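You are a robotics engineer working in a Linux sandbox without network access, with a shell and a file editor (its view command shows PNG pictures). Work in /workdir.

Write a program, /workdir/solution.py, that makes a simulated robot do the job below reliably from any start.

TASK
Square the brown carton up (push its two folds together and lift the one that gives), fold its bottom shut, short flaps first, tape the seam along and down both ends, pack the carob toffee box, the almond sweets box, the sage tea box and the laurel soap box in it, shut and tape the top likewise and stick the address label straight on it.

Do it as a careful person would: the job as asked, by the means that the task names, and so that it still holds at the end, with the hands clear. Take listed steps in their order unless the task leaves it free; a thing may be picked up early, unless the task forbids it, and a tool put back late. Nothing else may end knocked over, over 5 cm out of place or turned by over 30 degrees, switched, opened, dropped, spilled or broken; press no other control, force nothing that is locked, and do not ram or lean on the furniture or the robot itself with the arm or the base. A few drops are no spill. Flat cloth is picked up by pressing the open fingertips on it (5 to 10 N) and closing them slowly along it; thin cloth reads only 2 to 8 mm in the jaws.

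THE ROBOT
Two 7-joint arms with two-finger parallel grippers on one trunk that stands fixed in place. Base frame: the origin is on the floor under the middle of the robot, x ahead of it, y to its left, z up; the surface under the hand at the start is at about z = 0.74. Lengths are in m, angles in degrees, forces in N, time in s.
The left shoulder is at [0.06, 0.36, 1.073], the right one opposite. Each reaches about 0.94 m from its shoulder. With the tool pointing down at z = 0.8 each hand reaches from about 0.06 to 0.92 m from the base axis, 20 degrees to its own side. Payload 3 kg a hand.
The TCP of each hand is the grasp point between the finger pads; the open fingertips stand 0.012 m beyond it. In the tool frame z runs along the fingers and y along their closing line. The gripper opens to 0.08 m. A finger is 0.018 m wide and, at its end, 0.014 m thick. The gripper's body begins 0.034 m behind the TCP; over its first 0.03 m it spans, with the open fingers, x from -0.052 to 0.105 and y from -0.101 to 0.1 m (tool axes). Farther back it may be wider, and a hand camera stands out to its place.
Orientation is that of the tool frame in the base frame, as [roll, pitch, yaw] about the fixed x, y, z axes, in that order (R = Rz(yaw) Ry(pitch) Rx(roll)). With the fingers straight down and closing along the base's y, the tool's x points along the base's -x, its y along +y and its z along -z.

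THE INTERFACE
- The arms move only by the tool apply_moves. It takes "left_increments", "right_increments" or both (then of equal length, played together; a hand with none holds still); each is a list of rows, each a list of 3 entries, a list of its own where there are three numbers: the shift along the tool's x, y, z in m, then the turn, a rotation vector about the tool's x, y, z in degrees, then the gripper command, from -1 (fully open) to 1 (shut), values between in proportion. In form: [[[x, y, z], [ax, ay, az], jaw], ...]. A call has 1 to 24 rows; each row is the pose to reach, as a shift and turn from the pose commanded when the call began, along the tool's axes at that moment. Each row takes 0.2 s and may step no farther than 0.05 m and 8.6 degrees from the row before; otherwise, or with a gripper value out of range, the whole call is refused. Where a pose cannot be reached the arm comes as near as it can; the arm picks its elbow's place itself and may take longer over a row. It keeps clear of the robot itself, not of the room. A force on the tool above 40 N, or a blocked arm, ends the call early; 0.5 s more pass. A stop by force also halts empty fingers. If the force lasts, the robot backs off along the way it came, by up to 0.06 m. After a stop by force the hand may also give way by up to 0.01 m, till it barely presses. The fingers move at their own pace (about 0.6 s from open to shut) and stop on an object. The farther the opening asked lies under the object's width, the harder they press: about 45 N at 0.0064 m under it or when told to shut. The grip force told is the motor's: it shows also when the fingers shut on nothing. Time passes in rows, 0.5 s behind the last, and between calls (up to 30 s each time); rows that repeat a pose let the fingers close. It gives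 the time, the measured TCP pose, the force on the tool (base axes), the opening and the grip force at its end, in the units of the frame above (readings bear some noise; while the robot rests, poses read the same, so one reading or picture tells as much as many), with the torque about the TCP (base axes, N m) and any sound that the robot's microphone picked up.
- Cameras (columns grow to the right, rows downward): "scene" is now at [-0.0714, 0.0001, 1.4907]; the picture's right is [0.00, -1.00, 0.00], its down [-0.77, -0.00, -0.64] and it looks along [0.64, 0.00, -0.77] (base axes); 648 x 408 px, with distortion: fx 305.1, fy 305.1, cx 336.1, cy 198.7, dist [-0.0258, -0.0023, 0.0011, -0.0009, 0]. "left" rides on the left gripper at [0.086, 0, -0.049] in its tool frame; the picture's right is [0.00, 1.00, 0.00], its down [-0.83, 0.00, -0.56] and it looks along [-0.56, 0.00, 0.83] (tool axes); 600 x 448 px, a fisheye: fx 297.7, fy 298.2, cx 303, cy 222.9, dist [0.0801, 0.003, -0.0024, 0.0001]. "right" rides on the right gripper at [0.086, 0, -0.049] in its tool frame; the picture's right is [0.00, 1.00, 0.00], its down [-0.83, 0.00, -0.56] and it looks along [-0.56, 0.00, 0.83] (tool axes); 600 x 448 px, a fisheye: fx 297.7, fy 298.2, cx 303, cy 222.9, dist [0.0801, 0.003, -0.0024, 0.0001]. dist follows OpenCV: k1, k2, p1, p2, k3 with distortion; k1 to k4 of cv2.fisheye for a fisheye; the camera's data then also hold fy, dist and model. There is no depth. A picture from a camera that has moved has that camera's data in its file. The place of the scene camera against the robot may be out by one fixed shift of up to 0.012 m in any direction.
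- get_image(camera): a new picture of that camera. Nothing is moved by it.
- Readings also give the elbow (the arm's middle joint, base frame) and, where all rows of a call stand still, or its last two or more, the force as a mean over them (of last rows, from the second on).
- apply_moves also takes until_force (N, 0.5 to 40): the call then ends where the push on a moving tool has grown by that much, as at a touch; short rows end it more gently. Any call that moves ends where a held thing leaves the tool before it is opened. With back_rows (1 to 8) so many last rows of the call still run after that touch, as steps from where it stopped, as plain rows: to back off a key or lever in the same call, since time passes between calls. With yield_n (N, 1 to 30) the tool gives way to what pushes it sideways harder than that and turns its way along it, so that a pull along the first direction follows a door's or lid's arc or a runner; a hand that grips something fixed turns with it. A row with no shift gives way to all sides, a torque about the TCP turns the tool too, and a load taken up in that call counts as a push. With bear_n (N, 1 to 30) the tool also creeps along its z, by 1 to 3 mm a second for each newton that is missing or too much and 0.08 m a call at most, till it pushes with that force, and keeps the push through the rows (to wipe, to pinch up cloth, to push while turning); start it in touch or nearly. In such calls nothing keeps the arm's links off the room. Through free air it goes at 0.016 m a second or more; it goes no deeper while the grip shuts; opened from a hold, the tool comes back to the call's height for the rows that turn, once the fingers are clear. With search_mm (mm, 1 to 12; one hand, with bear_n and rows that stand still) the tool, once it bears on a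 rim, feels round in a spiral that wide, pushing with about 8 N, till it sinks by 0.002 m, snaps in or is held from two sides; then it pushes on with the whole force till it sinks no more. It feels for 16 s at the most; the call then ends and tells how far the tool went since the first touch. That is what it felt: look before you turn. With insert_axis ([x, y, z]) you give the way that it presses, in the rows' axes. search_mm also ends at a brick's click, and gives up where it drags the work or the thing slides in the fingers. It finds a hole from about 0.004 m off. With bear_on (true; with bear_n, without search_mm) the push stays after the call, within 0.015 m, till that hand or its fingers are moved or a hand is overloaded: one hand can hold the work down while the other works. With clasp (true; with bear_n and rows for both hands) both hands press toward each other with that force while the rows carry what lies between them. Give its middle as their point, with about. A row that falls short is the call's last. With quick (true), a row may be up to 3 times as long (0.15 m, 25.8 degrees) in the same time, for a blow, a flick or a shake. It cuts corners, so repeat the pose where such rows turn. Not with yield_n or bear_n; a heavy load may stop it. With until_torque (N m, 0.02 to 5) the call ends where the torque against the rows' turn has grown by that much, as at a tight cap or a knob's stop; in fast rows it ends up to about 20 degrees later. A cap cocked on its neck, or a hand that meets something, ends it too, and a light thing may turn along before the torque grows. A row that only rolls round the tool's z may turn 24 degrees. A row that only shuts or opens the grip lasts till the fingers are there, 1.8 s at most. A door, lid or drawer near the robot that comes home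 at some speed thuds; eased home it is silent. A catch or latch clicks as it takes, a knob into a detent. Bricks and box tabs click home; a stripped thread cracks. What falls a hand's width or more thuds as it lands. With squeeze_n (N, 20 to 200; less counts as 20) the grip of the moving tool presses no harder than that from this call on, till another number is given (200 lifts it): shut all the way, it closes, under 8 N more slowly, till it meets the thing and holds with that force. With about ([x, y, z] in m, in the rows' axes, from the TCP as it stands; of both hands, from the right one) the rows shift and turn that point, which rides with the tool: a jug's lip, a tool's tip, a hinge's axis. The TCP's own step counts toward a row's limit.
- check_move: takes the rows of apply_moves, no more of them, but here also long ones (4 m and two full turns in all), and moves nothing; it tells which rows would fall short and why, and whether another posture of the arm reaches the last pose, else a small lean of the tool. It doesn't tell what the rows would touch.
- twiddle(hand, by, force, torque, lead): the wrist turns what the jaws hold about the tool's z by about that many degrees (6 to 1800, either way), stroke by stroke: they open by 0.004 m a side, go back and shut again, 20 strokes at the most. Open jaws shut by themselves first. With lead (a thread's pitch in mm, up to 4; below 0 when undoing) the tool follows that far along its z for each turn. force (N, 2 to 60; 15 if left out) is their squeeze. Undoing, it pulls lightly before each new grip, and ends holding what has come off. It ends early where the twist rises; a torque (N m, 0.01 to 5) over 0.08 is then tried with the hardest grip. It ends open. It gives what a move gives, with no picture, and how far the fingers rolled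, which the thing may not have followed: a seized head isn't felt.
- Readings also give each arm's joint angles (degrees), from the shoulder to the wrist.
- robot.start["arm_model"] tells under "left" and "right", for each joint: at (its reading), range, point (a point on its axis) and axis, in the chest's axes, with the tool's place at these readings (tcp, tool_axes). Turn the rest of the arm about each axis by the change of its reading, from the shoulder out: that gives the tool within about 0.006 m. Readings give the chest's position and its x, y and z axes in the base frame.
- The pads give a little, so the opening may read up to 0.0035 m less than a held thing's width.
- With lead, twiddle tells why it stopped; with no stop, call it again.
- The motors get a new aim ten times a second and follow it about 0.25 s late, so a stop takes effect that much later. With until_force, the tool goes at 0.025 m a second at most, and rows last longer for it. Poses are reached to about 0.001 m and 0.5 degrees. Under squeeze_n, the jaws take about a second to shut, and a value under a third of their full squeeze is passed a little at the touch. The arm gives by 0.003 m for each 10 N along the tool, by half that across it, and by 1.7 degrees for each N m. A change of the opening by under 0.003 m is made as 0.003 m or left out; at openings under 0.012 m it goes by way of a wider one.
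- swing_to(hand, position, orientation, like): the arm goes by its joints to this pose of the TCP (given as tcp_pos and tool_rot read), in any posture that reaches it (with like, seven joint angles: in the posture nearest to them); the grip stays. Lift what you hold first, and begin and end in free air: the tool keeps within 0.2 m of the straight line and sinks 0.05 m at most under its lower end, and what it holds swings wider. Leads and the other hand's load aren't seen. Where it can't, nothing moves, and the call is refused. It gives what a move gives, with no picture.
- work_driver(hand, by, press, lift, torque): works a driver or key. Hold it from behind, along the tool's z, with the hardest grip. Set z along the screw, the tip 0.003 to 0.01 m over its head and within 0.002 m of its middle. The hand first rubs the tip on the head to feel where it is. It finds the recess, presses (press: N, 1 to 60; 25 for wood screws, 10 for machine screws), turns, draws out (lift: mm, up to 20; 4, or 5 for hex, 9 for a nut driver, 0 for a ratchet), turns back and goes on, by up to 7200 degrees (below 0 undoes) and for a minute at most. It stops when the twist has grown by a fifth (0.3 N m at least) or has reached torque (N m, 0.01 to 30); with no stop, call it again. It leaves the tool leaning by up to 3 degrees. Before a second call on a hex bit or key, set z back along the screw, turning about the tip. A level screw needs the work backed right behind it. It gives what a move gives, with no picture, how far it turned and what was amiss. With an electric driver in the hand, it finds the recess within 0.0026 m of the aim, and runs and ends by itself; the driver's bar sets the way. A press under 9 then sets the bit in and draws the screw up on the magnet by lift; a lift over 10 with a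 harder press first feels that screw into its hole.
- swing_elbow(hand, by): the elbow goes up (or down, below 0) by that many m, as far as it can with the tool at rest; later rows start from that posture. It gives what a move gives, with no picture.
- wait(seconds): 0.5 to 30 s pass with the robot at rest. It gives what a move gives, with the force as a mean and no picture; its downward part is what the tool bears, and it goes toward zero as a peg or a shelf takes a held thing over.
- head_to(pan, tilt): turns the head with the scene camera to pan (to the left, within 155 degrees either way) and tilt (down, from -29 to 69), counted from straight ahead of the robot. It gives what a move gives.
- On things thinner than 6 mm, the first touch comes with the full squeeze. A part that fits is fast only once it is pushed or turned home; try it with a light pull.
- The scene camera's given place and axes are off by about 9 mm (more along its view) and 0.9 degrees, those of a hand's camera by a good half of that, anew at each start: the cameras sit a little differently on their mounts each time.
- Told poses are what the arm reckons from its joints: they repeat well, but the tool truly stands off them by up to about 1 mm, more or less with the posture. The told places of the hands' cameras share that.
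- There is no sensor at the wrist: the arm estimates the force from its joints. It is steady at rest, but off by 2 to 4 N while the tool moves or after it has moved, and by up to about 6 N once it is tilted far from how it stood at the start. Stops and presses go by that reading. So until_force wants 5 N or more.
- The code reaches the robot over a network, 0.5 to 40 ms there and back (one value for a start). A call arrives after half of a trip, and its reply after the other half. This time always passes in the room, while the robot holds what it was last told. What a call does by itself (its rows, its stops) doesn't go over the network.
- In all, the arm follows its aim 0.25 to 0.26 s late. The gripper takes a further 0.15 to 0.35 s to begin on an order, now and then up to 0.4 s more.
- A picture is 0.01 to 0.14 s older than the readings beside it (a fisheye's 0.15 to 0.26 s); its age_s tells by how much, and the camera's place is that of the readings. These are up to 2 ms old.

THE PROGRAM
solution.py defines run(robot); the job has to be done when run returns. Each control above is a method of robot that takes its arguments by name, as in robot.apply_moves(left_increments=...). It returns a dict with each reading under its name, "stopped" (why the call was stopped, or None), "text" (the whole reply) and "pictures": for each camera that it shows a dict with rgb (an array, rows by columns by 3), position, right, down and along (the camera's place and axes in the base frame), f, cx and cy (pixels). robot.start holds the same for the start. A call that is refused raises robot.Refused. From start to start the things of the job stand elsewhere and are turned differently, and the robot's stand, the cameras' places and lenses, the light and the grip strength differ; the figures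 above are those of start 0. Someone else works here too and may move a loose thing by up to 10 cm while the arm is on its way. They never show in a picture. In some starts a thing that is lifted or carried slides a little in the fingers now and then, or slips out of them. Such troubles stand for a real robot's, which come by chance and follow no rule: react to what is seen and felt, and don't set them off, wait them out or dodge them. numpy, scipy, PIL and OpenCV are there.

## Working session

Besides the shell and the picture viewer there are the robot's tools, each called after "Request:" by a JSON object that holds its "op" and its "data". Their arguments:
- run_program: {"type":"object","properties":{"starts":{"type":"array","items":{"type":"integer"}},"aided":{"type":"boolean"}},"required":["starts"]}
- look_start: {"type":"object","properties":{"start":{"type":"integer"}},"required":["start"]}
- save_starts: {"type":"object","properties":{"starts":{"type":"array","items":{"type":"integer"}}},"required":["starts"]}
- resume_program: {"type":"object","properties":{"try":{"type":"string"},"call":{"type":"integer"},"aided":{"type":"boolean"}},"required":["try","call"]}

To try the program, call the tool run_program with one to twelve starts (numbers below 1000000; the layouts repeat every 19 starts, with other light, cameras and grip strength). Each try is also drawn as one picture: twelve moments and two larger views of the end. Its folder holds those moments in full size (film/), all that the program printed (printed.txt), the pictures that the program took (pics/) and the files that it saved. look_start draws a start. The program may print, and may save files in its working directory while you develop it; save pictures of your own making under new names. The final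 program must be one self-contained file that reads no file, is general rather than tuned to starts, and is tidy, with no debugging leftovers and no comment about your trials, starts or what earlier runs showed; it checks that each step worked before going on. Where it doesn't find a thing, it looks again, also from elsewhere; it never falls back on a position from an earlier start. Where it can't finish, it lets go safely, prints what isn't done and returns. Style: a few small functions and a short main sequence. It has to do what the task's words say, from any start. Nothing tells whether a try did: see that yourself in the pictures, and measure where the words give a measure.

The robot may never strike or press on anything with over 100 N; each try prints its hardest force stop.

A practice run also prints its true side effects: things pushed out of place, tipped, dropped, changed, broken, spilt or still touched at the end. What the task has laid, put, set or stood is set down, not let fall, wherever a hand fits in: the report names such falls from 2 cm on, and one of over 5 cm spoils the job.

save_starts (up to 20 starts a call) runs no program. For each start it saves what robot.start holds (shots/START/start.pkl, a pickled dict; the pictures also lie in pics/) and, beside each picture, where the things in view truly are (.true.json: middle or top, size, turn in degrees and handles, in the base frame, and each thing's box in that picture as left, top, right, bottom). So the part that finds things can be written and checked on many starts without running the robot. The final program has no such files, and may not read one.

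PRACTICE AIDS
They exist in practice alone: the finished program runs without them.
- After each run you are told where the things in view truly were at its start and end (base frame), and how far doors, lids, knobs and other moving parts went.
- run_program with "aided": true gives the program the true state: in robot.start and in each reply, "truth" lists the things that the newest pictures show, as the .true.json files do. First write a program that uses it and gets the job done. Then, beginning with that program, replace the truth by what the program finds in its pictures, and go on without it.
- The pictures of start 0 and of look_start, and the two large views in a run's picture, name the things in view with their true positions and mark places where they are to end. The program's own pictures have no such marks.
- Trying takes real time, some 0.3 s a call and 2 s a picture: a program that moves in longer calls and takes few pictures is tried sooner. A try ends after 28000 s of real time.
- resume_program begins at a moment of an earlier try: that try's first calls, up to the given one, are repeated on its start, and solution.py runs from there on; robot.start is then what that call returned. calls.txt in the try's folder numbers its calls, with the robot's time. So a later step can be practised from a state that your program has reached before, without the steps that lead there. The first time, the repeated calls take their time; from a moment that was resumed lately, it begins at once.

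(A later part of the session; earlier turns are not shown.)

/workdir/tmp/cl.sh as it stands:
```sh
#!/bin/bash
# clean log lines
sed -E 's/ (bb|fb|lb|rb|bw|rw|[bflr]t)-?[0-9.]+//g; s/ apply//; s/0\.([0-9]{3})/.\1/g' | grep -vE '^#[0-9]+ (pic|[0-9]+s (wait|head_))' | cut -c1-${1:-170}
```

```bash
cd /workdir; for s in 5 13; do echo "=== $s"; sed -n '/STEP 9/,$p' runs/067_start$s/log.txt | tmp/cl.sh 200 | head -90; done
```

```text
=== 5
STEP 9 turn_over call 363 t 589.5
#364 594s L[.483 -.132 1.137] F[-0.4 -0.2 1.8] w70 lw87.4
#365 596s swing L[.338 -.056 1.137] F[2.1 1.3 1.4] w70 lw87.4
#366 598s L[.338 -.057 1.035] F[2.3 2.6 2.6] w70 lw87.4
  enter left True dq [0 0 0 0 0 0 0] [ 24 -27  39 143 -57  38  35]
#367 602s R[.517 -.293 1.036] F[-1.3 -0.8 -0.6] w50 lw87.4
  ready 0 / 2 3.29 l2r0 3s
  look bottom (.431,-.172,-144) [86 87 90 77 90] sh0.77 err[-1 1] yaw2.0 tilt90 lw87 1s
#372 606s L[.346 -.062 .893] F[2.8 3.1 1.6] w41 R[.511 -.285 .894] F[-1.6 -1.3 -0.5] w42 lw87.4
#373 607s L[.357 -.079 .863] F[2.6 2.1 1.8] w41 R[.498 -.269 .865] F[-0.5 1.7 -0.8] w42 lw87.4
#374 609s L[.372 -.099 .862] F[-1.6 9.0 3.4] w41 R[.484 -.248 .866] F[4.1 -4.7 -0.6] w42 lw87.4
#375 610s L[.373 -.100 .863] F[-3.0 11.3 3.9] w41 R[.484 -.249 .866] F[5.4 -6.4 -0.6] w42 lw87.4
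#376 615s L[.377 -.097 .876] F[-5.8 8.7 1.0] w42 R[.488 -.246 .874] F[6.4 -9.2 -0.4] w42 lw87.4
#377 616s L[.377 -.097 .865] F[-6.9 9.6 3.2] w42 R[.488 -.246 .863] F[6.0 -10.0 -1.0] w42 lw87.4
#378 617s L[.377 -.097 .851] F[-6.2 9.5 3.4] w41 R[.488 -.245 .848] F[5.2 -9.1 -0.4] w42 lw87.4
#379 619s L[.366 -.080 .852] F[0.2 0.6 2.1] w41 R[.499 -.261 .850] F[-1.3 0.6 0.1] w42 lw87.4
#380 621s L[.345 -.052 1.019] F[0.0 0.2 1.0] w41 R[.519 -.291 1.017] F[-0.7 0.1 1.2] w42 lw87.4
  look end (.373,-.211,-143) [] sh0.38 err[-2 3] yaw-89.8 tilt93 lw87 2s
#385 628s R[.520 -.290 1.137] F[-0.9 -0.9 -0.2] w42 lw87.4
#386 630s swing R[.444 -.345 1.137] F[-0.5 -2.2 0.0] w42 lw87.4
#387 632s R[.443 -.344 1.016] F[-1.8 -0.1 0.3] w42 lw87.4
  enter right True dq [0 0 0 0 0 0 0] [  48  -46  -56  141   14   72 -141]
#388 633s L[.345 -.051 1.137] F[-0.2 1.6 1.4] w41 lw87.4
#389 636s swing L[.264 -.108 1.137] F[1.4 2.5 2.0] w41 lw87.4
#390 638s L[.264 -.107 1.018] F[1.0 1.9 3.1] w41 lw87.4
  enter left True dq [0 0 0 0 0 0 0] [ 28 -23  48 137 -53  50  39]
  ready 0 / 2 3.02 r2l2 2s
  look end (.375,-.210,-141) [] sh0.71 err[-3 4] yaw88.2 tilt93 lw87 0s
#395 641s L[.268 -.118 .874] F[2.4 2.0 3.1] w41 R[.442 -.333 .877] F[-0.9 -2.9 -0.8] w42 lw87.4
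#396 643s L[.280 -.134 .845] F[2.1 2.8 1.8] w41 R[.429 -.316 .847] F[-2.4 -3.6 -0.1] w42 lw87.4
#397 645s L[.296 -.154 .844] F[-3.7 8.6 1.7] w41 R[.414 -.298 .847] F[3.1 -8.8 -1.4] w42 lw87.4
#398 646s L[.296 -.154 .843] F[-5.3 10.7 2.0] w41 R[.414 -.298 .848] F[4.2 -10.5 -1.3] w42 lw87.4
#399 651s L[.318 -.137 .843] F[-7.4 8.6 2.8] w41 R[.435 -.281 .843] F[4.3 -8.7 0.6] w42 lw87.4
#400 652s L[.317 -.137 .831] F[-6.7 9.2 3.0] w41 R[.435 -.280 .830] F[5.2 -9.8 0.2] w42 lw87.4
#401 653s L[.318 -.137 .816] F[-7.1 9.4 3.5] w41 R[.435 -.281 .816] F[5.4 -11.5 -0.3] w42 lw87.4
#402 654s L[.305 -.121 .819] F[-0.4 -0.5 1.8] w41 R[.446 -.295 .817] F[-2.2 -1.1 0.1] w42 lw87.4
#403 656s L[.283 -.095 .984] F[-0.2 0.7 1.0] w41 R[.468 -.323 .984] F[0.0 -0.5 -2.8] w42 lw87.4
  look end (.413,-.177,-142) [] sh0.61 err[-1 3] yaw-89.9 tilt93 lw87 1s
#408 662s R[.467 -.324 1.137] F[-1.2 -1.9 -0.7] w42 lw87.4
#409 664s swing R[.486 -.309 1.137] F[-0.5 -1.0 -0.1] w42 lw87.4
#410 665s R[.485 -.308 1.016] F[-1.4 -0.2 0.3] w42 lw87.4
  enter right True dq [0 0 0 0 0 0 0] [  62  -44  -63  136   13   67 -138]
#411 667s L[.284 -.095 1.137] F[-0.3 0.1 1.1] w41 lw87.4
#412 670s swing L[.302 -.076 1.137] F[1.5 2.2 1.1] w41 lw87.4
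#413 672s L[.302 -.074 1.017] F[1.4 2.1 2.2] w41 lw87.4
  enter left True dq [0 0 0 0 0 0 0] [ 27 -26  42 141 -54  44  37]
  ready 0 / 2 3.06 r2l2 3s
  look end (.412,-.176,-140) [] sh0.75 err[-4 4] yaw88.2 tilt93 lw87 0s
#418 675s L[.303 -.088 .875] F[1.4 2.9 2.2] w41 R[.483 -.299 .876] F[-0.3 -1.5 -0.6] w42 lw87.4
#419 676s L[.316 -.103 .846] F[2.0 4.0 2.7] w41 R[.469 -.283 .847] F[-0.9 -0.9 1.0] w42 lw87.4
#420 678s L[.332 -.123 .845] F[-2.4 8.2 2.6] w41 R[.454 -.264 .847] F[3.8 -6.8 0.0] w42 lw87.4
#421 679s L[.332 -.124 .845] F[-4.8 10.6 2.5] w41 R[.454 -.265 .846] F[6.1 -8.8 0.2] w42 lw87.4
#422 684s L[.354 -.106 .843] F[-7.2 8.7 2.8] w41 R[.474 -.247 .842] F[5.9 -10.3 1.8] w42 lw87.4
#423 685s L[.354 -.106 .830] F[-6.7 8.5 2.6] w41 R[.474 -.247 .830] F[7.2 -9.6 0.7] w42 lw87.4
#424 686s L[.354 -.106 .816] F[-7.9 7.2 2.8] w41 R[.474 -.247 .815] F[6.0 -10.2 1.3] w42 lw87.4
#425 688s L[.342 -.090 .819] F[-0.2 -0.7 1.6] w41 R[.486 -.261 .817] F[-0.8 0.1 0.3] w42 lw87.4
#426 689s L[.320 -.063 .986] F[-0.4 0.5 1.4] w41 R[.508 -.289 .984] F[-1.6 -1.4 -1.3] w42 lw87.4
  look end (.453,-.143,-143) [] sh0.67 err[3 3] yaw-89.2 tilt93 lw87 2s
#431 699s R[.523 -.275 1.017] F[-2.4 -0.3 1.1] w42 lw87.4
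#432 700s L[.319 -.063 1.137] F[0.3 0.7 1.6] w41 lw87.4
#433 704s swing L[.343 -.039 1.137] F[3.2 2.0 1.9] w41 lw87.4
#434 705s L[.342 -.040 1.017] F[2.4 3.5 2.6] w41 lw87.4
  enter left True dq [0 0 0 0 0 0 0] [ 25 -29  36 145 -57  37  35]
  ready 0 / 2 3.10 r1l2 3s
  look end (.451,-.143,-140) [] sh0.78 err[-4 4] yaw87.5 tilt93 lw87 0s
#439 708s L[.340 -.055 .875] F[1.5 2.3 2.7] w41 R[.523 -.265 .876] F[-2.5 -1.1 0.8] w42 lw87.4
#440 710s L[.353 -.070 .846] F[1.2 2.7 3.0] w41 R[.510 -.248 .846] F[-2.3 -2.6 2.0] w42 lw87.4
#441 712s L[.370 -.090 .845] F[-0.9 6.6 3.5] w41 R[.493 -.230 .846] F[2.2 -6.0 -2.0] w42 lw87.4
#442 712s L[.370 -.091 .844] F[-4.2 10.7 3.3] w41 R[.493 -.230 .847] F[5.9 -9.9 -1.9] w42 lw87.4
#443 718s L[.392 -.072 .843] F[-7.2 8.3 1.9] w41 R[.513 -.212 .842] F[5.0 -8.8 1.3] w42 lw87.4
#444 718s L[.392 -.072 .831] F[-6.2 7.6 2.3] w41 R[.514 -.212 .829] F[4.7 -7.9 0.9] w42 lw87.4
#445 720s L[.392 -.072 .816] F[-6.9 7.4 2.4] w41 R[.514 -.212 .815] F[6.7 -9.3 2.6] w42 lw87.4
#446 721s L[.379 -.057 .819] F[-0.3 -0.7 1.1] w41 R[.526 -.227 .816] F[-0.9 0.2 0.0] w42 lw87.4
#447 723s L[.357 -.031 .986] F[0.3 0.5 1.5] w41 R[.548 -.254 .984] F[1.3 0.0 -1.3] w42 lw87.4
  look end (.490,-.107,-144) [] sh0.73 err[4 4] yaw-87.5 tilt93 lw87 3s
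#452 731s R[.559 -.242 1.017] F[-0.8 -0.9 -0.3] w42 lw87.4
#453 733s L[.356 -.030 1.137] F[0.5 0.6 0.3] w41 lw87.4
#454 736s swing L[.382 -.003 1.137] F[1.9 1.7 1.5] w41 lw87.4
#455 738s L[.381 -.004 1.016] F[1.5 1.3 1.7] w41 lw87.4
  enter left True dq [-1  0  1  0  0 -1  0] [ 31 -28  23 148 -66  33  35]
  ready 0 / 2 3.00 r0l2 3s
  look end (.489,-.109,-139) [] sh0.80 err[-4 4] yaw88.4 tilt93 lw87 0s
#460 741s L[.378 -.022 .875] F[1.3 3.1 2.4] w41 R[.561 -.230 .876] F[-0.7 -1.6 0.4] w42 lw87.4
#461 742s L[.391 -.036 .845] F[2.2 1.7 1.5] w41 R[.548 -.214 .846] F[-0.9 0.3 0.5] w42 lw87.4
#462 744s L[.408 -.057 .845] F[-2.6 7.5 2.1] w41 R[.532 -.196 .847] F[4.8 -6.2 0.5] w42 lw87.4
#463 745s L[.408 -.057 .844] F[-4.6 9.7 1.7] w41 R[.532 -.196 .847] F[5.8 -8.2 0.0] w42 lw87.4
#464 750s L[.430 -.039 .869] F[-6.9 8.5 1.9] w41 R[.552 -.178 .867] F[5.5 -8.4 0.4] w42 lw87.4
#465 751s L[.430 -.039 .831] F[-6.2 6.8 1.8] w41 R[.552 -.178 .830] F[5.7 -9.2 -1.1] w42 lw87.4
#466 752s L[.430 -.039 .816] F[-5.8 5.4 1.2] w41 R[.553 -.178 .814] F[5.5 -7.6 0.0] w42 lw87.4
#467 754s L[.417 -.023 .819] F[0.2 -0.7 0.9] w41 R[.564 -.192 .817] F[0.0 0.3 0.2] w42 lw87.4
=== 13
STEP 9 turn_over call 315 t 521.2
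#316 528s L[.330 -.101 1.035] F[2.8 0.7 -0.7] w70 lw87.5
#317 532s R[.518 -.333 1.035] F[-0.5 2.7 -1.6] w50 lw87.5
  ready 0 / 2 3.49 l1r0 3s
  look bottom (.427,-.215,-141) [88 83 90 83 90] sh0.78 err[-7 -3] yaw-0.9 tilt90 lw88 1s
#322 535s L[.337 -.111 .893] F[1.3 -0.4 -1.2] w42 R[.512 -.325 .895] F[0.0 2.7 -0.1] w42 lw87.5
#323 537s L[.349 -.126 .863] F[1.8 0.3 0.2] w42 R[.499 -.309 .865] F[0.1 0.9 0.0] w42 lw87.5
#324 539s L[.365 -.147 .863] F[-3.4 6.3 1.7] w42 R[.484 -.290 .865] F[5.9 -5.1 -1.3] w42 lw87.5
#325 539s L[.365 -.147 .862] F[-5.8 8.9 1.8] w42 R[.484 -.290 .866] F[8.2 -8.0 -1.0] w42 lw87.5
#326 545s L[.370 -.143 .865] F[-5.0 8.6 0.8] w42 R[.488 -.287 .862] F[8.5 -4.9 -3.2] w42 lw87.5
#327 546s L[.369 -.143 .850] F[-4.5 9.0 0.4] w42 R[.487 -.287 .848] F[8.1 -4.9 -1.4] w42 lw87.5
#328 547s L[.358 -.127 .853] F[2.4 0.0 -1.4] w42 R[.500 -.301 .850] F[1.0 6.5 -2.1] w42 lw87.5
#329 549s L[.336 -.101 1.019] F[1.4 0.0 -2.2] w42 R[.521 -.329 1.018] F[0.5 4.6 -3.5] w42 lw87.5
  look end (.359,-.265,-140) [] sh0.36 err[-2 5] yaw-89.8 tilt93 lw88 3s
#334 556s R[.521 -.329 1.138] F[1.5 3.5 -3.7] w42
#335 558s swing R[.435 -.395 1.137] F[-0.2 2.0 -2.4] w42
#336 560s R[.436 -.395 1.017] F[-0.8 2.1 -0.2] w42
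  enter right True dq [0 0 0 0 0 0 0] [  41  -39  -57  136   16   81 -151]
#337 562s L[.336 -.101 1.136] F[2.4 1.0 -1.3] w42
#338 563s swing L[.244 -.168 1.137] F[2.0 0.7 -0.9] w42
#339 565s L[.244 -.167 1.018] F[1.4 0.5 -1.6] w42
  enter left True dq [ 0  0 -1  0  0  0  0] [-13  13 105 122 -73  81  52]
  ready 0 / 2 2.94 r2l2 2s
#344 572s L[.522 .399 1.133] F[2.4 1.2 -1.5] w42
#345 575s R[.520 -.400 1.136] F[0.0 1.3 -1.0] w42
  WITHDRAW [] [0.71, 0.22, 0.57]
  look end (.357,-.270,-139) [] sh0.70 err[-8 2] yaw88.6 tilt93 lw88 1s
  NOT POISED []
#349 583s L[.241 -.175 1.017] F[1.0 0.8 -1.8] w42
#350 585s R[.438 -.397 1.017] F[-0.5 1.5 -1.0] w42
  ready 0 / 2 3.24 l0r0 3s
#355 592s L[.521 .398 1.137] F[1.5 1.5 -1.9] w42
#356 595s R[.519 -.401 1.137] F[0.4 1.8 -0.3] w42
  WITHDRAW [] [0.67, 0.24, 0.56]
  look end (.358,-.271,-139) [] sh0.70 err[-8 1] yaw88.6 tilt93 lw88 1s
  NOT POISED []
#360 599s L[.556 .404 1.137] F[1.1 0.7 -0.4] w42
#361 604s swing L[.241 -.176 1.137] F[2.6 -0.7 -0.9] w42
#362 606s L[.239 -.178 1.016] F[1.7 0.7 -0.9] w42
  enter left True dq [-1 -3  0  0  2 -2  0] [ -1  16  95 119 -75  85  53]
#363 608s R[.438 -.399 1.017] F[1.1 0.2 -1.1] w42
  ready 0 / 2 3.10 l2r0 3s
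#368 616s L[.519 .401 1.139] F[2.6 -0.2 -1.7] w42
#369 618s R[.520 -.400 1.138] F[-0.9 1.2 -0.8] w42
  WITHDRAW [] [0.68, 0.25, 0.55]
  look end (.358,-.270,-138) [] sh0.68 err[-8 2] yaw88.1 tilt93 lw88 1s
  NOT POISED []
#373 621s L[.556 .406 1.139] F[2.5 0.0 -1.2] w42
#374 626s swing L[.240 -.177 1.137] F[2.4 1.3 -1.0] w42
#375 628s L[.240 -.177 1.017] F[2.5 1.3 -1.3] w42
  enter left True dq [ 0 -3 -1  0  2 -2 -1] [  0  17  94 118 -75  86  54]
#376 629s R[.439 -.397 1.017] F[-0.2 2.1 -0.5] w42
  ready 0 / 2 3.08 l2r0 3s
#381 637s L[.520 .401 1.138] F[2.4 1.5 -0.9] w42
#382 639s R[.520 -.400 1.138] F[-0.2 0.8 -1.3] w42
  WITHDRAW [] [0.69, 0.26, 0.58]
  look end (.357,-.270,-138) [] sh0.67 err[-9 3] yaw87.9 tilt93 lw88 1s
  NOT POISED []
  FAILED the hands do not get to the carton insist:1327 turn_over:1473 work:1389 at_carton:1278 approach:1275 [] [0.69, 0.26, 0.58, 0.67]
the hands do not get to the carton
#386 640s L[.519 .400 1.138] F[1.5 0.9 -0.2] w42
#387 641s R[.520 -.400 1.138] F[-0.3 0.4 -1.1] w42
#389 643s R[.520 -.400 1.136] F[-0.3 0.6 -1.4] w42
#390 644s L[.520 .400 1.137] F[2.0 0.6 -1.8] w42
  WITHDRAW [] [0.26, 0.58, 0.67]
  LET GO done
#391 648s L[.556 .406 1.137] F[1.8 1.0 -0.8] w42
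#392 652s swing L[.239 -.178 1.137] F[2.3 0.5 -1.7] w42
#393 654s L[.238 -.178 1.017] F[1.8 -0.8 -0.9] w42
  enter left True dq [ 0 -3 -1  0  2 -2 -1] [  1  17  94 118 -75  87  54]
#394 655s R[.439 -.397 1.016] F[0.2 3.3 0.3] w42
  ready 0 / 2 3.08 l2r0 3s
#399 663s L[.521 .401 1.137] F[3.0 -0.7 -0.8] w42
#400 665s R[.520 -.402 1.137] F[0.5 0.9 -2.2] w42
  WITHDRAW [] [0.66, 0.25, 0.58]
  look end (.357,-.270,-138) [] sh0.67 err[-8 3] yaw88.1 tilt93 lw88 1s
  NOT POISED []
#404 668s L[.557 .405 1.137] F[1.4 2.0 -0.3] w42
#405 673s swing L[.239 -.177 1.137] F[3.1 1.8 -0.1] w42
#406 674s L[.239 -.177 1.017] F[3.1 0.9 -0.6] w42
  enter left True dq [ 0 -3 -1  0  2 -2  0] [  0  16  94 118 -75  86  54]
#407 676s R[.439 -.397 1.016] F[0.1 2.0 -1.7] w42
  ready 0 / 2 3.07 l2r0 2s
#412 683s L[.519 .401 1.139] F[2.0 2.3 -0.3] w42
#413 686s R[.518 -.401 1.137] F[-0.7 0.2 -1.5] w42
  WITHDRAW [] [0.68, 0.26, 0.56]
  look end (.357,-.271,-139) [] sh0.69 err[-8 2] yaw88.5 tilt93 lw88 1s
  NOT POISED []
#417 689s L[.556 .406 1.139] F[0.3 0.0 -0.2] w42
#418 694s swing L[.240 -.176 1.137] F[2.6 0.5 -0.2] w42
```

```bash
cd /workdir; cat src/strokes.py; cat src/scene.py
```

```text
FAST, BRISK, EASY, SLOW, CREEP = 0.04, 0.025, 0.015, 0.008, 0.004


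def way(hand, pace, *poses, jaw=None):
    """Steps of one hand; the pace is in m a row."""
    return [{hand: T, "pace": pace, "jaws": {} if jaw is None else {hand: jaw}} for T in poses]


def both(stroke, *given):
    """Steps of a stroke that the two hands make together."""
    return joined(*(stroke(hand, *given) for hand in HANDS))


def joined(one, other):
    return [{**a, **b, "jaws": {**a["jaws"], **b["jaws"]}} for a, b in zip(one, other)]


def leaning(C, point, out, tilt, edge=0):
    """Fingertips at a point of a frame, the wrist leaning toward the camera's side."""
    R = aim(-Z * np.cos(np.radians(tilt)) - out * np.sin(np.radians(tilt)), out)
    return C @ tool_at(point, R, (edge, 0, TIP))


def hovering(T, high):
    return shifted(T, high * Z)


def grasping(hand, T, jaw):
    return way(hand, FAST, hovering(T, 0.09), jaw=jaw) + way(hand, EASY, hovering(T, 0.05)) + way(hand, 0.007, T) + way(hand, 0.007, T, jaw=0)


def box_grips(B):
    return [B @ pose(0.001 * Z, aim(-Z, sign * X)) for sign in (1, -1)]


def nudging(hand, B, shift, yaw):
    """Fingertips press on a box and slide it."""
    held = tool_at(B[:3, 3] - 0.002 * Z, aim(-Z, turn(Z, yaw)[:, 0]))
    return (way(hand, FAST, hovering(held, 0.09), jaw=0.012) + way(hand, EASY, hovering(held, 0.02)) + way(hand, CREEP, held)
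            + way(hand, SLOW, shifted(held, shift)) + way(hand, EASY, shifted(held, shift + 0.09 * Z)))


def lifting(hand, T, height):
    return way(hand, 0.01, hovering(T, 0.04)) + way(hand, BRISK, hovering(T, height - T[2, 3]))


def lowering(hand, T, height):
    return way(hand, BRISK, hovering(T, height - T[2, 3]), hovering(T, 0.04)) + way(hand, CREEP, T)


def releasing(hand, T, jaw, height):
    return way(hand, EASY, T, jaw=jaw) + way(hand, 0.012, hovering(T, 0.05)) + way(hand, BRISK, hovering(T, height - T[2, 3]))


def dragging(hand, F, G, askew=0):
    """Fingertips press on the flat carton and take it from one pose to another."""
    middle = placed(F, 0.075 * X)
    across = level(*middle, askew - 90 - bearing((np.linalg.inv(F) @ G)[:, 0]) / 2)
    held = leaning(across, [SIDE[hand] * 0.08, 0, 0.007], SIDE[hand] * X, 5)
    track = [T @ np.linalg.inv(F) @ held for T in leg(F, G, 4)]
    return (way(hand, FAST, hovering(held, 0.14), jaw=0.03) + way(hand, BRISK, hovering(held, 0.04)) + way(hand, CREEP, held)
            + way(hand, 0.012, *track) + way(hand, EASY, hovering(track[-1], 0.03)) + way(hand, FAST, hovering(track[-1], 0.14)))


def backing(F, tilt, back=0.0, height=0.0):
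    """The left fingers stand behind the fold that stays on the table."""
    return leaning(F, [-0.102 - back, 0, height + 0.0023 + 0.018 * np.sin(np.radians(tilt))], -X, tilt, -FINGER)


def free_fold(angle, push, height):
    return np.array([0.102 + 0.15 * np.cos(np.radians(angle)) - push, 0, height + 0.15 * np.sin(np.radians(angle))])


def opening(F):
    """The hands push the two folds together, and the right one takes its fold up."""
    def step(pace, angle, push, tilt, back=0.0, height=0.0):
        right = leaning(F, free_fold(angle, push, height - 0.003), -X, np.interp(angle, [10, 40], [7, 0]), FINGER)
        return joined(way("left", pace, backing(F, tilt, back, height), jaw=0.04), way("right", pace, right, jaw=0.04))
    rise = [(2, 0, 5), (2, 0.016, 5), (5, 0.021, 5), (8, 0.021, 5), (12, 0.018, 5), (17, 0.013, 5), (25, 0.009, 5), (35, 0.006, 8),
            (50, 0.004, 20), (65, 0.002, 23), (78, 0.002, 23), (60, -0.008, 23), (45, -0.02, 23)]
    return (step(FAST, 2, -0.015, 5, 0.015, 0.12) + step(BRISK, 2, -0.015, 5, 0.015, 0.04) + step(SLOW, 2, -0.015, 5, 0.015)
            + sum((step(0.006, *given) for given in rise), []) + way("right", BRISK, leaning(F, free_fold(45, -0.04, 0.1), -X, 0)))


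def straddling(F, angle, push, press, tilt=15, width=0.04):
    """The right fingers astride the free fold: the outer one pushes it, the inner one holds it down."""
    t, k = np.radians([angle, tilt])
    edge = 0.002 * np.sin(t) if angle < 90 else 0.004 / np.tan(t / 2) - 0.002
    across = width / np.cos(k) if angle < 90 - tilt else width * np.sin(t + k) / np.sin(t)
    R = aim([-np.sin(k), 0, -np.cos(k)], -Y)
    return F @ tool_at(free_fold(angle, push + across - edge, 0.008 - press), R, (0, width / 2, TIP))


def overbending(F, angle):
    """Bends the carton's creases well past square, so that it rests about square."""
    first = straddling(F, angle, -0.015, -0.002)
    arc = [(angle, 0.002, 0, 0), (65, 0.004, 0, 0), (78, 0.004, 0.002, 0), (85, 0.004, 0.005, 0.004), (92, 0.003, 0.006, 0.016), (98, 0.002, 0.006, 0.04)]
    arc = arc[:1] + [given for given in arc[1:] if given[0] > angle]
    last = straddling(F, 79, 0, 0.001)
    return (joined(way("left", FAST, backing(F, 23, 0.01, 0.1), jaw=0.04), way("right", FAST, hovering(first, 0.08), jaw=0.04))
            + joined(way("left", SLOW, backing(F, 23, 0.01), *(backing(F, 23, given[3]) for given in arc)),
                     way("right", SLOW, first, *(straddling(F, *given[:3]) for given in arc)))
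            + way("left", FAST, backing(F, 0, 0.11, 0.2)) + way("right", SLOW, *(straddling(F, a, 0, 0.004) for a in (110, 122, 132)))
            + way("right", 0.007, *(straddling(F, a, 0, 0.003) for a in (120, 105, 90)), last, last @ pose(-0.02 * Z)) + way("right", FAST, last @ pose(-0.12 * Z)))


def rolling_over(hand, A, B, half, lean, tilt=35):
    """The hands clasp two walls and roll the carton a quarter turn about the line between them, which goes from one pose to another."""
    def clasp(F, lean, spare, lift):
        T = leaning(np.eye(4), [SIDE[hand] * (half + spare), 0, 0], SIDE[hand] * X, tilt, -FINGER)
        return shifted(F, lift * Z) @ turned(T, np.zeros(3), X, lean)
    top = max(A[2, 3], B[2, 3]) + 0.045
    arc = [clasp(F, lean - 15 * k, -0.003, top - F[2, 3]) for k, F in enumerate([A] + leg(A, B, 6))]
    end = lean - 90
    return (way(hand, FAST, clasp(A, 0.7 * lean, 0.055, 0.17), clasp(A, lean, 0.045, 0.03), jaw=0.042) + way(hand, 0.01, clasp(A, lean, 0.025, 0))
            + way(hand, CREEP, clasp(A, lean, -0.003, 0)) + way(hand, EASY, *arc, clasp(B, end, -0.003, 0.015))
            + way(hand, CREEP, clasp(B, end, -0.003, 0)) + way(hand, 0.006, clasp(B, end, 0.02, 0.003)) + way(hand, FAST, clasp(B, 0.7 * end, 0.055, 0.17)))


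def on_long_flap(hand, C, angle, inside, radius=0.056):
    """Fingertips on the inner or outer face of the hand's long flap, which stands at an angle from upright."""
    g, a, face = SIDE[hand], np.radians(angle), -0.002 if inside else 0.002
    point = [0, g * (WIDE - radius * np.sin(a) + face * np.cos(a)), radius * np.cos(a) + face * np.sin(a)]
    tilt = np.interp(angle, [-40, 40, 70], [10, 25, 40]) if hand == "right" else 10
    return leaning(C, point, g * Y, tilt, FINGER if inside or angle > 90 - tilt else -FINGER)


def splaying(hand, C):
    """Bends the long flaps outward, out of the way."""
    arc = [on_long_flap(hand, C, a, True) for a in (18, 0, -25, -50, -75, -100)]
    return way(hand, FAST, hovering(arc[0], 0.07), jaw=0.012) + way(hand, EASY, *arc, hovering(arc[-1], 0.13))


def creasing(hand, C, jaw=0.07):
    """One finger starts a short flap off; the other stands against the flap's side edge, so that the tube cannot fold up."""
    g = SIDE[hand]
    R = turn(Z, 13) @ aim(-Z, g * X)
    tips = [(-0.02, 0.01, 0.12), (-0.02, 0.01, 0.051), (-0.004, 0.01, 0.051), (0, 0, 0.051), (0.01, 0, 0.051), (0.03, 0, 0.044), (0.045, 0, 0.026),
            (0.05, 0, 0.016), (0.04, 0.004, 0.05), (0.02, 0.006, 0.12)]
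    poses = [C @ tool_at([g * (LONG - u), g * (0.004 + spare), h], R, (-FINGER, jaw / 2, TIP)) for u, spare, h in tips]
    return way(hand, FAST, poses[0], jaw=jaw) + way(hand, 0.012, *poses[1:])


def short_folding(hand, C, dip):
    g = SIDE[hand]
    tips = [(-0.02, 0.12, -8), (-0.02, 0.051, -8), (0.01, 0.051, 0), (0.03, 0.044, 2), (0.044, 0.026, 4), (0.052, 0.002, 5),
            (0.052, -dip, 5), (0.048, 0.1, 3)]
    poses = [leaning(C, [g * (LONG - u), 0, h], g * X, tilt, -FINGER) for u, h, tilt in tips]
    return way(hand, FAST, poses[0], jaw=0.03) + way(hand, EASY, *poses[1:6]) + way(hand, 0.005, poses[6]) + way(hand, EASY, poses[7])


def long_folding(C):
    """The right hand brings its long flap over the short ones that the left holds down; then the left folds its own."""
    def sweep(hand):
        edge = [(WIDE + FLAP * np.sin(a), FLAP * np.cos(a) - 0.019) for a in np.radians([75, 60, 45, 30, 15])]
        rise = [leaning(C, [0, SIDE[hand] * n, h], SIDE[hand] * Y, 10, -FINGER) for n, h in edge]
        fold = [on_long_flap(hand, C, a, False, r) for a, r in ((10, 0.056), (40, 0.055), (70, 0.048), (96, 0.042))]
        return [hovering(rise[0], 0.11)] + rise + fold + [shifted(fold[-1], 0.11 * Z + 0.05 * SIDE[hand] * C[:3, 1])]
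    right, left = sweep("right"), sweep("left")
    hold = [leaning(C, [0, n, h], -Y, 0) for n, h in ((-0.045, 0.12), (-0.045, 0.05), (-0.045, -0.006), (-0.057, 0.05))]
    return (way("right", FAST, right[0], jaw=0.012) + way("left", FAST, hold[0], jaw=0.08) + way("left", EASY, *hold[1:3]) + way("right", EASY, *right[1:9])
            + way("left", EASY, hold[3], left[0]) + way("right", EASY, right[9]) + way("left", EASY, *left[1:10], jaw=0.012)
            + joined(way("left", EASY, left[10]), way("right", EASY, right[10])))


ROLLER = np.array([0.142, -0.049, 0])
GRIP = pose([-0.035, -0.017, 0.004], aim(turn(Y, 9) @ -Z, -X))


def taking_gun(G):
    """The right hand looks at the tape gun from above its roll, then takes it by the handle."""
    return way("right", FAST, G @ pose([0.06, 0, 0.17]) @ GRIP, jaw=0.06) + grasping("right", G @ GRIP, 0.06) + lifting("right", G @ GRIP, 0.97)


def gunning(C, grip, pace, *places):
    """Steps with the gun's roller at places (along the seam, above it, forward lean of the handle)."""
    spins = [turn(Y, lean) @ np.column_stack([-Z, -X, Y]) for _, _, lean in places]
    return way("right", pace, *(C @ pose([s, 0, h] - R @ ROLLER, R) @ grip for (s, h, _), R in zip(places, spins)))


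def taping(C, lean, grip=GRIP):
    """The stages of laying a strip up one end, along the seam and down the other end, while the left hand holds the carton."""
    def left(pace, s, *places):
        return way("left", pace, *(leaning(C, [s, n, h], turn(Z, 30) @ -X, 18, FINGER) for n, h in places), jaw=0.07)

    roll = partial(gunning, C, grip)
    return dict(
        near=left(EASY, 0.065, (0, 0.12), (0, 0.02)) + left(0.005, 0.065, (0, -0.006)) + roll(EASY, (-0.145, 0.1, lean / 3), (-0.145, -0.01, lean), (-0.14, -0.052, lean)),
        before=roll(CREEP, (-0.13, -0.052, lean)),
        up=roll(0.006, (-0.11, -0.008, lean)),
        onto=roll(0.006, (-0.11, 0.019, lean), (-0.103, 0.022, lean / 2), (-0.092, 0.021, 0)),
        start=roll(0.006, (-0.07, 0.0105, 0)),
        along=left(BRISK, 0.065, (0, 0.02), (-0.2, 0.05)) + roll(0.01, (0.085, 0.0105, 10)),
        over=left(FAST, -0.065, (-0.2, 0.06), (-0.05, 0.05)) + left(EASY, -0.065, (0, 0.03), (0, 0.01)) + left(CREEP, -0.065, (0, -0.005))
        + roll(0.006, (0.1, 0.01, 30), (0.112, 0.015, 48), (0.122, 0.003, 56), (0.123, -0.012, 56)) + roll(CREEP, (0.121, -0.012, 56)),
        down=roll(0.006, (0.11, -0.06, 56)),
        cut=roll(CREEP, (0.111, -0.06, 47), (0.113, -0.06, 40)),
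        away=roll(EASY, (0.14, -0.055, 38), (0.15, 0.1, 20)) + left(EASY, -0.065, (0, 0.12)))


def gun_balls(grip=GRIP):
    middles = [(-0.135, -0.017), (-0.09, -0.017), (0.01, 0.009), (0.064, 0.009), (0.037, 0.036), (0.037, -0.018), (0.095, -0.02), (0.128, -0.036)]
    balls = np.array([[x, y, 0, 0.031 if x > 0 else 0.022] for x, y in middles])
    balls[:, :3] = placed(np.linalg.inv(grip), balls[:, :3])
    return np.vstack([HAND_BALLS, balls])


def pinching(hand, C, height=0.053):
    return leaning(C, [SIDE[hand] * LONG, SIDE[hand] * 0.05, height], SIDE[hand] * Y, 10)


def carrying(hand, C, goal):
    """The hands pinch the short flaps, which keeps the tube square, and slide it to a goal."""
    track = [pinching(hand, F) for F in leg(C, goal, int(np.ceil(max(1, gap(C, goal)[1] / 6))))]
    return (way(hand, FAST, pinching(hand, C, 0.13), jaw=0.04) + way(hand, EASY, pinching(hand, C)) + way(hand, EASY, pinching(hand, C), jaw=0)
            + way(hand, 0.011, *track) + way(hand, EASY, track[-1], jaw=0.03) + way(hand, FAST, pinching(hand, goal, 0.13)))


def slanted(F, side, *places):
    """Poses of a hand that points down at half a right angle along a frame's x, its jaws one above the other."""
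    return [F @ pose([s, 0, h], aim(X - Z, side * Y)) for s, h in places]


def peeling(hand, L, side):
    """Takes the label by the end that juts out from the feeder and draws it off."""
    poses = slanted(L, side, (-0.11, 0.1), (-0.08, 0.03), (-0.049, 0.0145), (-0.085, 0.06), (-0.105, 0.15))
    return way(hand, FAST, poses[0], jaw=0.05) + way(hand, EASY, poses[1]) + way(hand, 0.006, poses[2]) + way(hand, CREEP, *poses[2:4], jaw=0) + way(hand, SLOW, poses[4])


def dabbing(hand, F, *spots):
    """Fingertips press on spots along a frame's x."""
    def at(s, h):
        return leaning(F, [s, 0, h], X, 20, FINGER)
    dabs = sum((way(hand, EASY, at(s, 0.02)) + way(hand, CREEP, at(s, -0.002)) + way(hand, EASY, at(s, 0.02)) for s in spots), [])
    return way(hand, FAST, at(0.1, 0.14), jaw=0.03) + dabs + way(hand, BRISK, at(0.1, 0.14))


def sticking(hand, F, side):
    """One hand trails the label onto a frame, the other presses its far end down, then the rest of it."""
    poses = slanted(F, side, (-0.016, 0.16), (-0.016, 0.098), (-0.034, 0.069), (-0.046, 0.045), (-0.049, 0.03), (-0.078, 0.027), (-0.11, 0.06), (-0.17, 0.16))
    dabs = dabbing(other_hand(hand), F, 0.04, 0, -0.04)
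    return (way(hand, EASY, *poses[:2]) + dabs[:1] + way(hand, SLOW, *poses[2:5]) + dabs[1:3] + way(hand, CREEP, poses[4], jaw=0.014)
            + way(hand, CREEP, poses[5]) + way(hand, BRISK, *poses[6:]) + dabs[3:])


HOME = both(lambda hand: way(hand, FAST, pose([0.48, -SIDE[hand] * 0.46, 1.16], aim(-Z, -X))))
AHEAD = (-5, 52)
SPREAD = [0.03, 0.03, 8, 10, 15, 15, 15, 15]


def alike(T, other):
    """Of a level pose and the same turned half round, the one that is more like another."""
    return T if T[:3, 0] @ other[:3, 0] > 0 else T @ level(0, 0, 0, 180)


class Scene:
    """What the cameras have shown of the table and the things on it."""

    def __init__(self, arms):
        self.arms, self.places, self.homes, self.gaze = arms, {}, {}, None
        self.mounts = {camera: np.eye(4) for camera in CAMERAS}
        self.table = self.bench = self.lean = self.needed = self.carton = self.states = self.shape = self.angles = None
        self.held = self.holder = self.grip = None

    def view(self, camera, gaze=AHEAD):
        robot = self.arms.robot
        if camera == "scene" and gaze != self.gaze:
            robot.head_to(pan=gaze[0], tilt=gaze[1])
            robot.wait(seconds=0.5)
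            self.gaze = gaze
        return View(robot.get_image(camera=camera)["pictures"][camera], camera, self.mounts[camera])

    def views_around(self):
        """Views of the table, each from somewhere else."""
        yield self.view("scene")
        self.arms.ready(HOME)
        for gaze in (AHEAD, (20, 50), (-30, 50), (-5, 65)):
            yield self.view("scene", gaze)
        for hand, x, y in (("left", 0.42, 0.15), ("left", 0.62, 0.2), ("right", 0.45, -0.2), ("right", 0.45, -0.5)):
            steps = way(hand, FAST, pose([x, y, 1.1], aim(-Z, -X)))
            if self.arms.plan(steps)[0] > 0:
                self.arms.ready(steps)
                yield self.view(hand)

    def seek(self, name, finder, *views):
        for view in chain(views, self.views_around()):
            found = finder(view)
            if found is not None:
                return found
        raise Failed(f"the {name} is nowhere to be seen")

    def note(self, name, T):
        self.places[name] = alike(T, self.places.get(name, T)) if name in BOXES else T
        self.arms.blocks[name] = blocks_of(name, T)

    def find(self, name, *views):
        self.note(name, self.seek(name, FINDERS[name], *views))

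    def survey(self):
        self.arms.ready(HOME)
        view = self.view("scene")
        self.table = self.seek("table", find_table, view)
        leaflet = find_leaflet(view, self.table)
        if leaflet is not None:
            self.note("leaflet", leaflet)
        for name in FINDERS:
            self.find(name, view)
        self.expect(self.seek("carton", lambda view: find_flat([view]), view), (lying, [2]))

    def calibrate(self):
        """Each hand looks at the boxes from four sides."""
        middle, views = np.mean([self.places[name][:3, 3] for name in BOXES], 0), [self.view("scene")]
        for hand in HANDS:
            inward = bearing(self.arms.links[hand].points[1] - middle)
            for roll, height in ((45, 1.06), (-15, 0.94), (-75, 1.06), (-135, 0.94), (-45, 1.0)):
                steps = way(hand, FAST, pose([*middle[:2], height], aim(-Z, turn(Z, inward - SIDE[hand] * roll)[:, 0])))
                if self.arms.plan(steps)[0] > 0:
                    self.arms.ready(steps)
                    views.append(self.view(hand))
            self.arms.ready(HOME)
        self.mounts = camera_mounts(views, self.places)

    def expect(self, F, *states):
        """Takes note of where the carton is and of the states (shape and angles) that it may be in, the likeliest first."""
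        self.carton, self.states, (self.shape, self.angles) = at_level(F, TABLE), states, states[0]
        self.arms.blocks["carton"] = [block_around(F, shape(*F[:2, 3], bearing(F[:, 0]), *angles)) for shape, angles in states]

    def best_fit(self, views, places):
        fits = [(shape, *fit_carton(views, shape, np.r_[place, angles], SPREAD[:3 + len(angles)]), 0.04 * (k > 0))
                for place in places for k, (shape, angles) in enumerate(self.states)]
        return max(fits, key=lambda found: found[2] - found[3])[:3]

    def look(self):
        """Measures the carton with all cameras; it, or a box, may have been moved."""
        place = np.r_[self.carton[:2, 3], bearing(self.carton[:, 0])]
        for _ in range(2):
            views = [self.view(camera) for camera in CAMERAS]
            for name in set(BOXES) & set(self.arms.blocks):
                B = find_box(views[2], name)
                if B is not None and not close(B, self.places[name], 0.025, 360):
                    self.note(name, B)
            shape, values, share = self.best_fit(views, [place])
            if share < 0.6:
                rough = self.best_fit(views[2:], [place + [x, y, 0] for x in (-0.07, 0, 0.07) for y in (-0.07, 0, 0.07)])[1]
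                shape, values, share = self.best_fit(views, [rough[:3]])
            if share >= 0.6:
                return self.expect(level(*values[:2], TABLE, values[2]), (shape, values[3:]))
            self.arms.withdraw()
        raise Failed("the carton does not look as it should")

    def hold(self, name=None, hand=None, grip=None):
        """Takes note of what a hand holds and of its pose on that, or of the hands' being empty."""
        self.held, self.holder, self.grip = name, hand, grip
        self.arms.blocks.pop(name, None)
        self.arms.links["right"].load, self.arms.top_pace = (gun_balls(grip), EASY) if name == "tape gun" else (HAND_BALLS, FAST)

    def look_at_grip(self):
        if self.held == "tape gun":
            grip = find_grip(self.view("right"), self.arms.at("right"))
            check(grip is not None and close(grip, GRIP, 0.01, 10), "the tape gun has slid in the hand")
            self.hold("tape gun", "right", grip)

    def approach(self, courses, touched, look):
        """Takes the hands to the start of a course and looks from there; tells which course it is."""
        for _ in range(4):
            chosen = self.arms.ready(*courses(), touched=touched)
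            look(starts(courses()[chosen]))
            if self.arms.poised(courses()[chosen], touched):
                return chosen
        raise Failed(f"the hands do not get to the {touched[0]}")

    def at_carton(self, courses):
        chosen = self.approach(courses, ["carton"], lambda hands: (self.look_at_grip(), self.look()))
        return courses()[chosen]

    def at_thing(self, name, courses):
        return self.approach(courses, [name, "carton"], lambda hands: self.find(name, *map(self.view, hands)))
```

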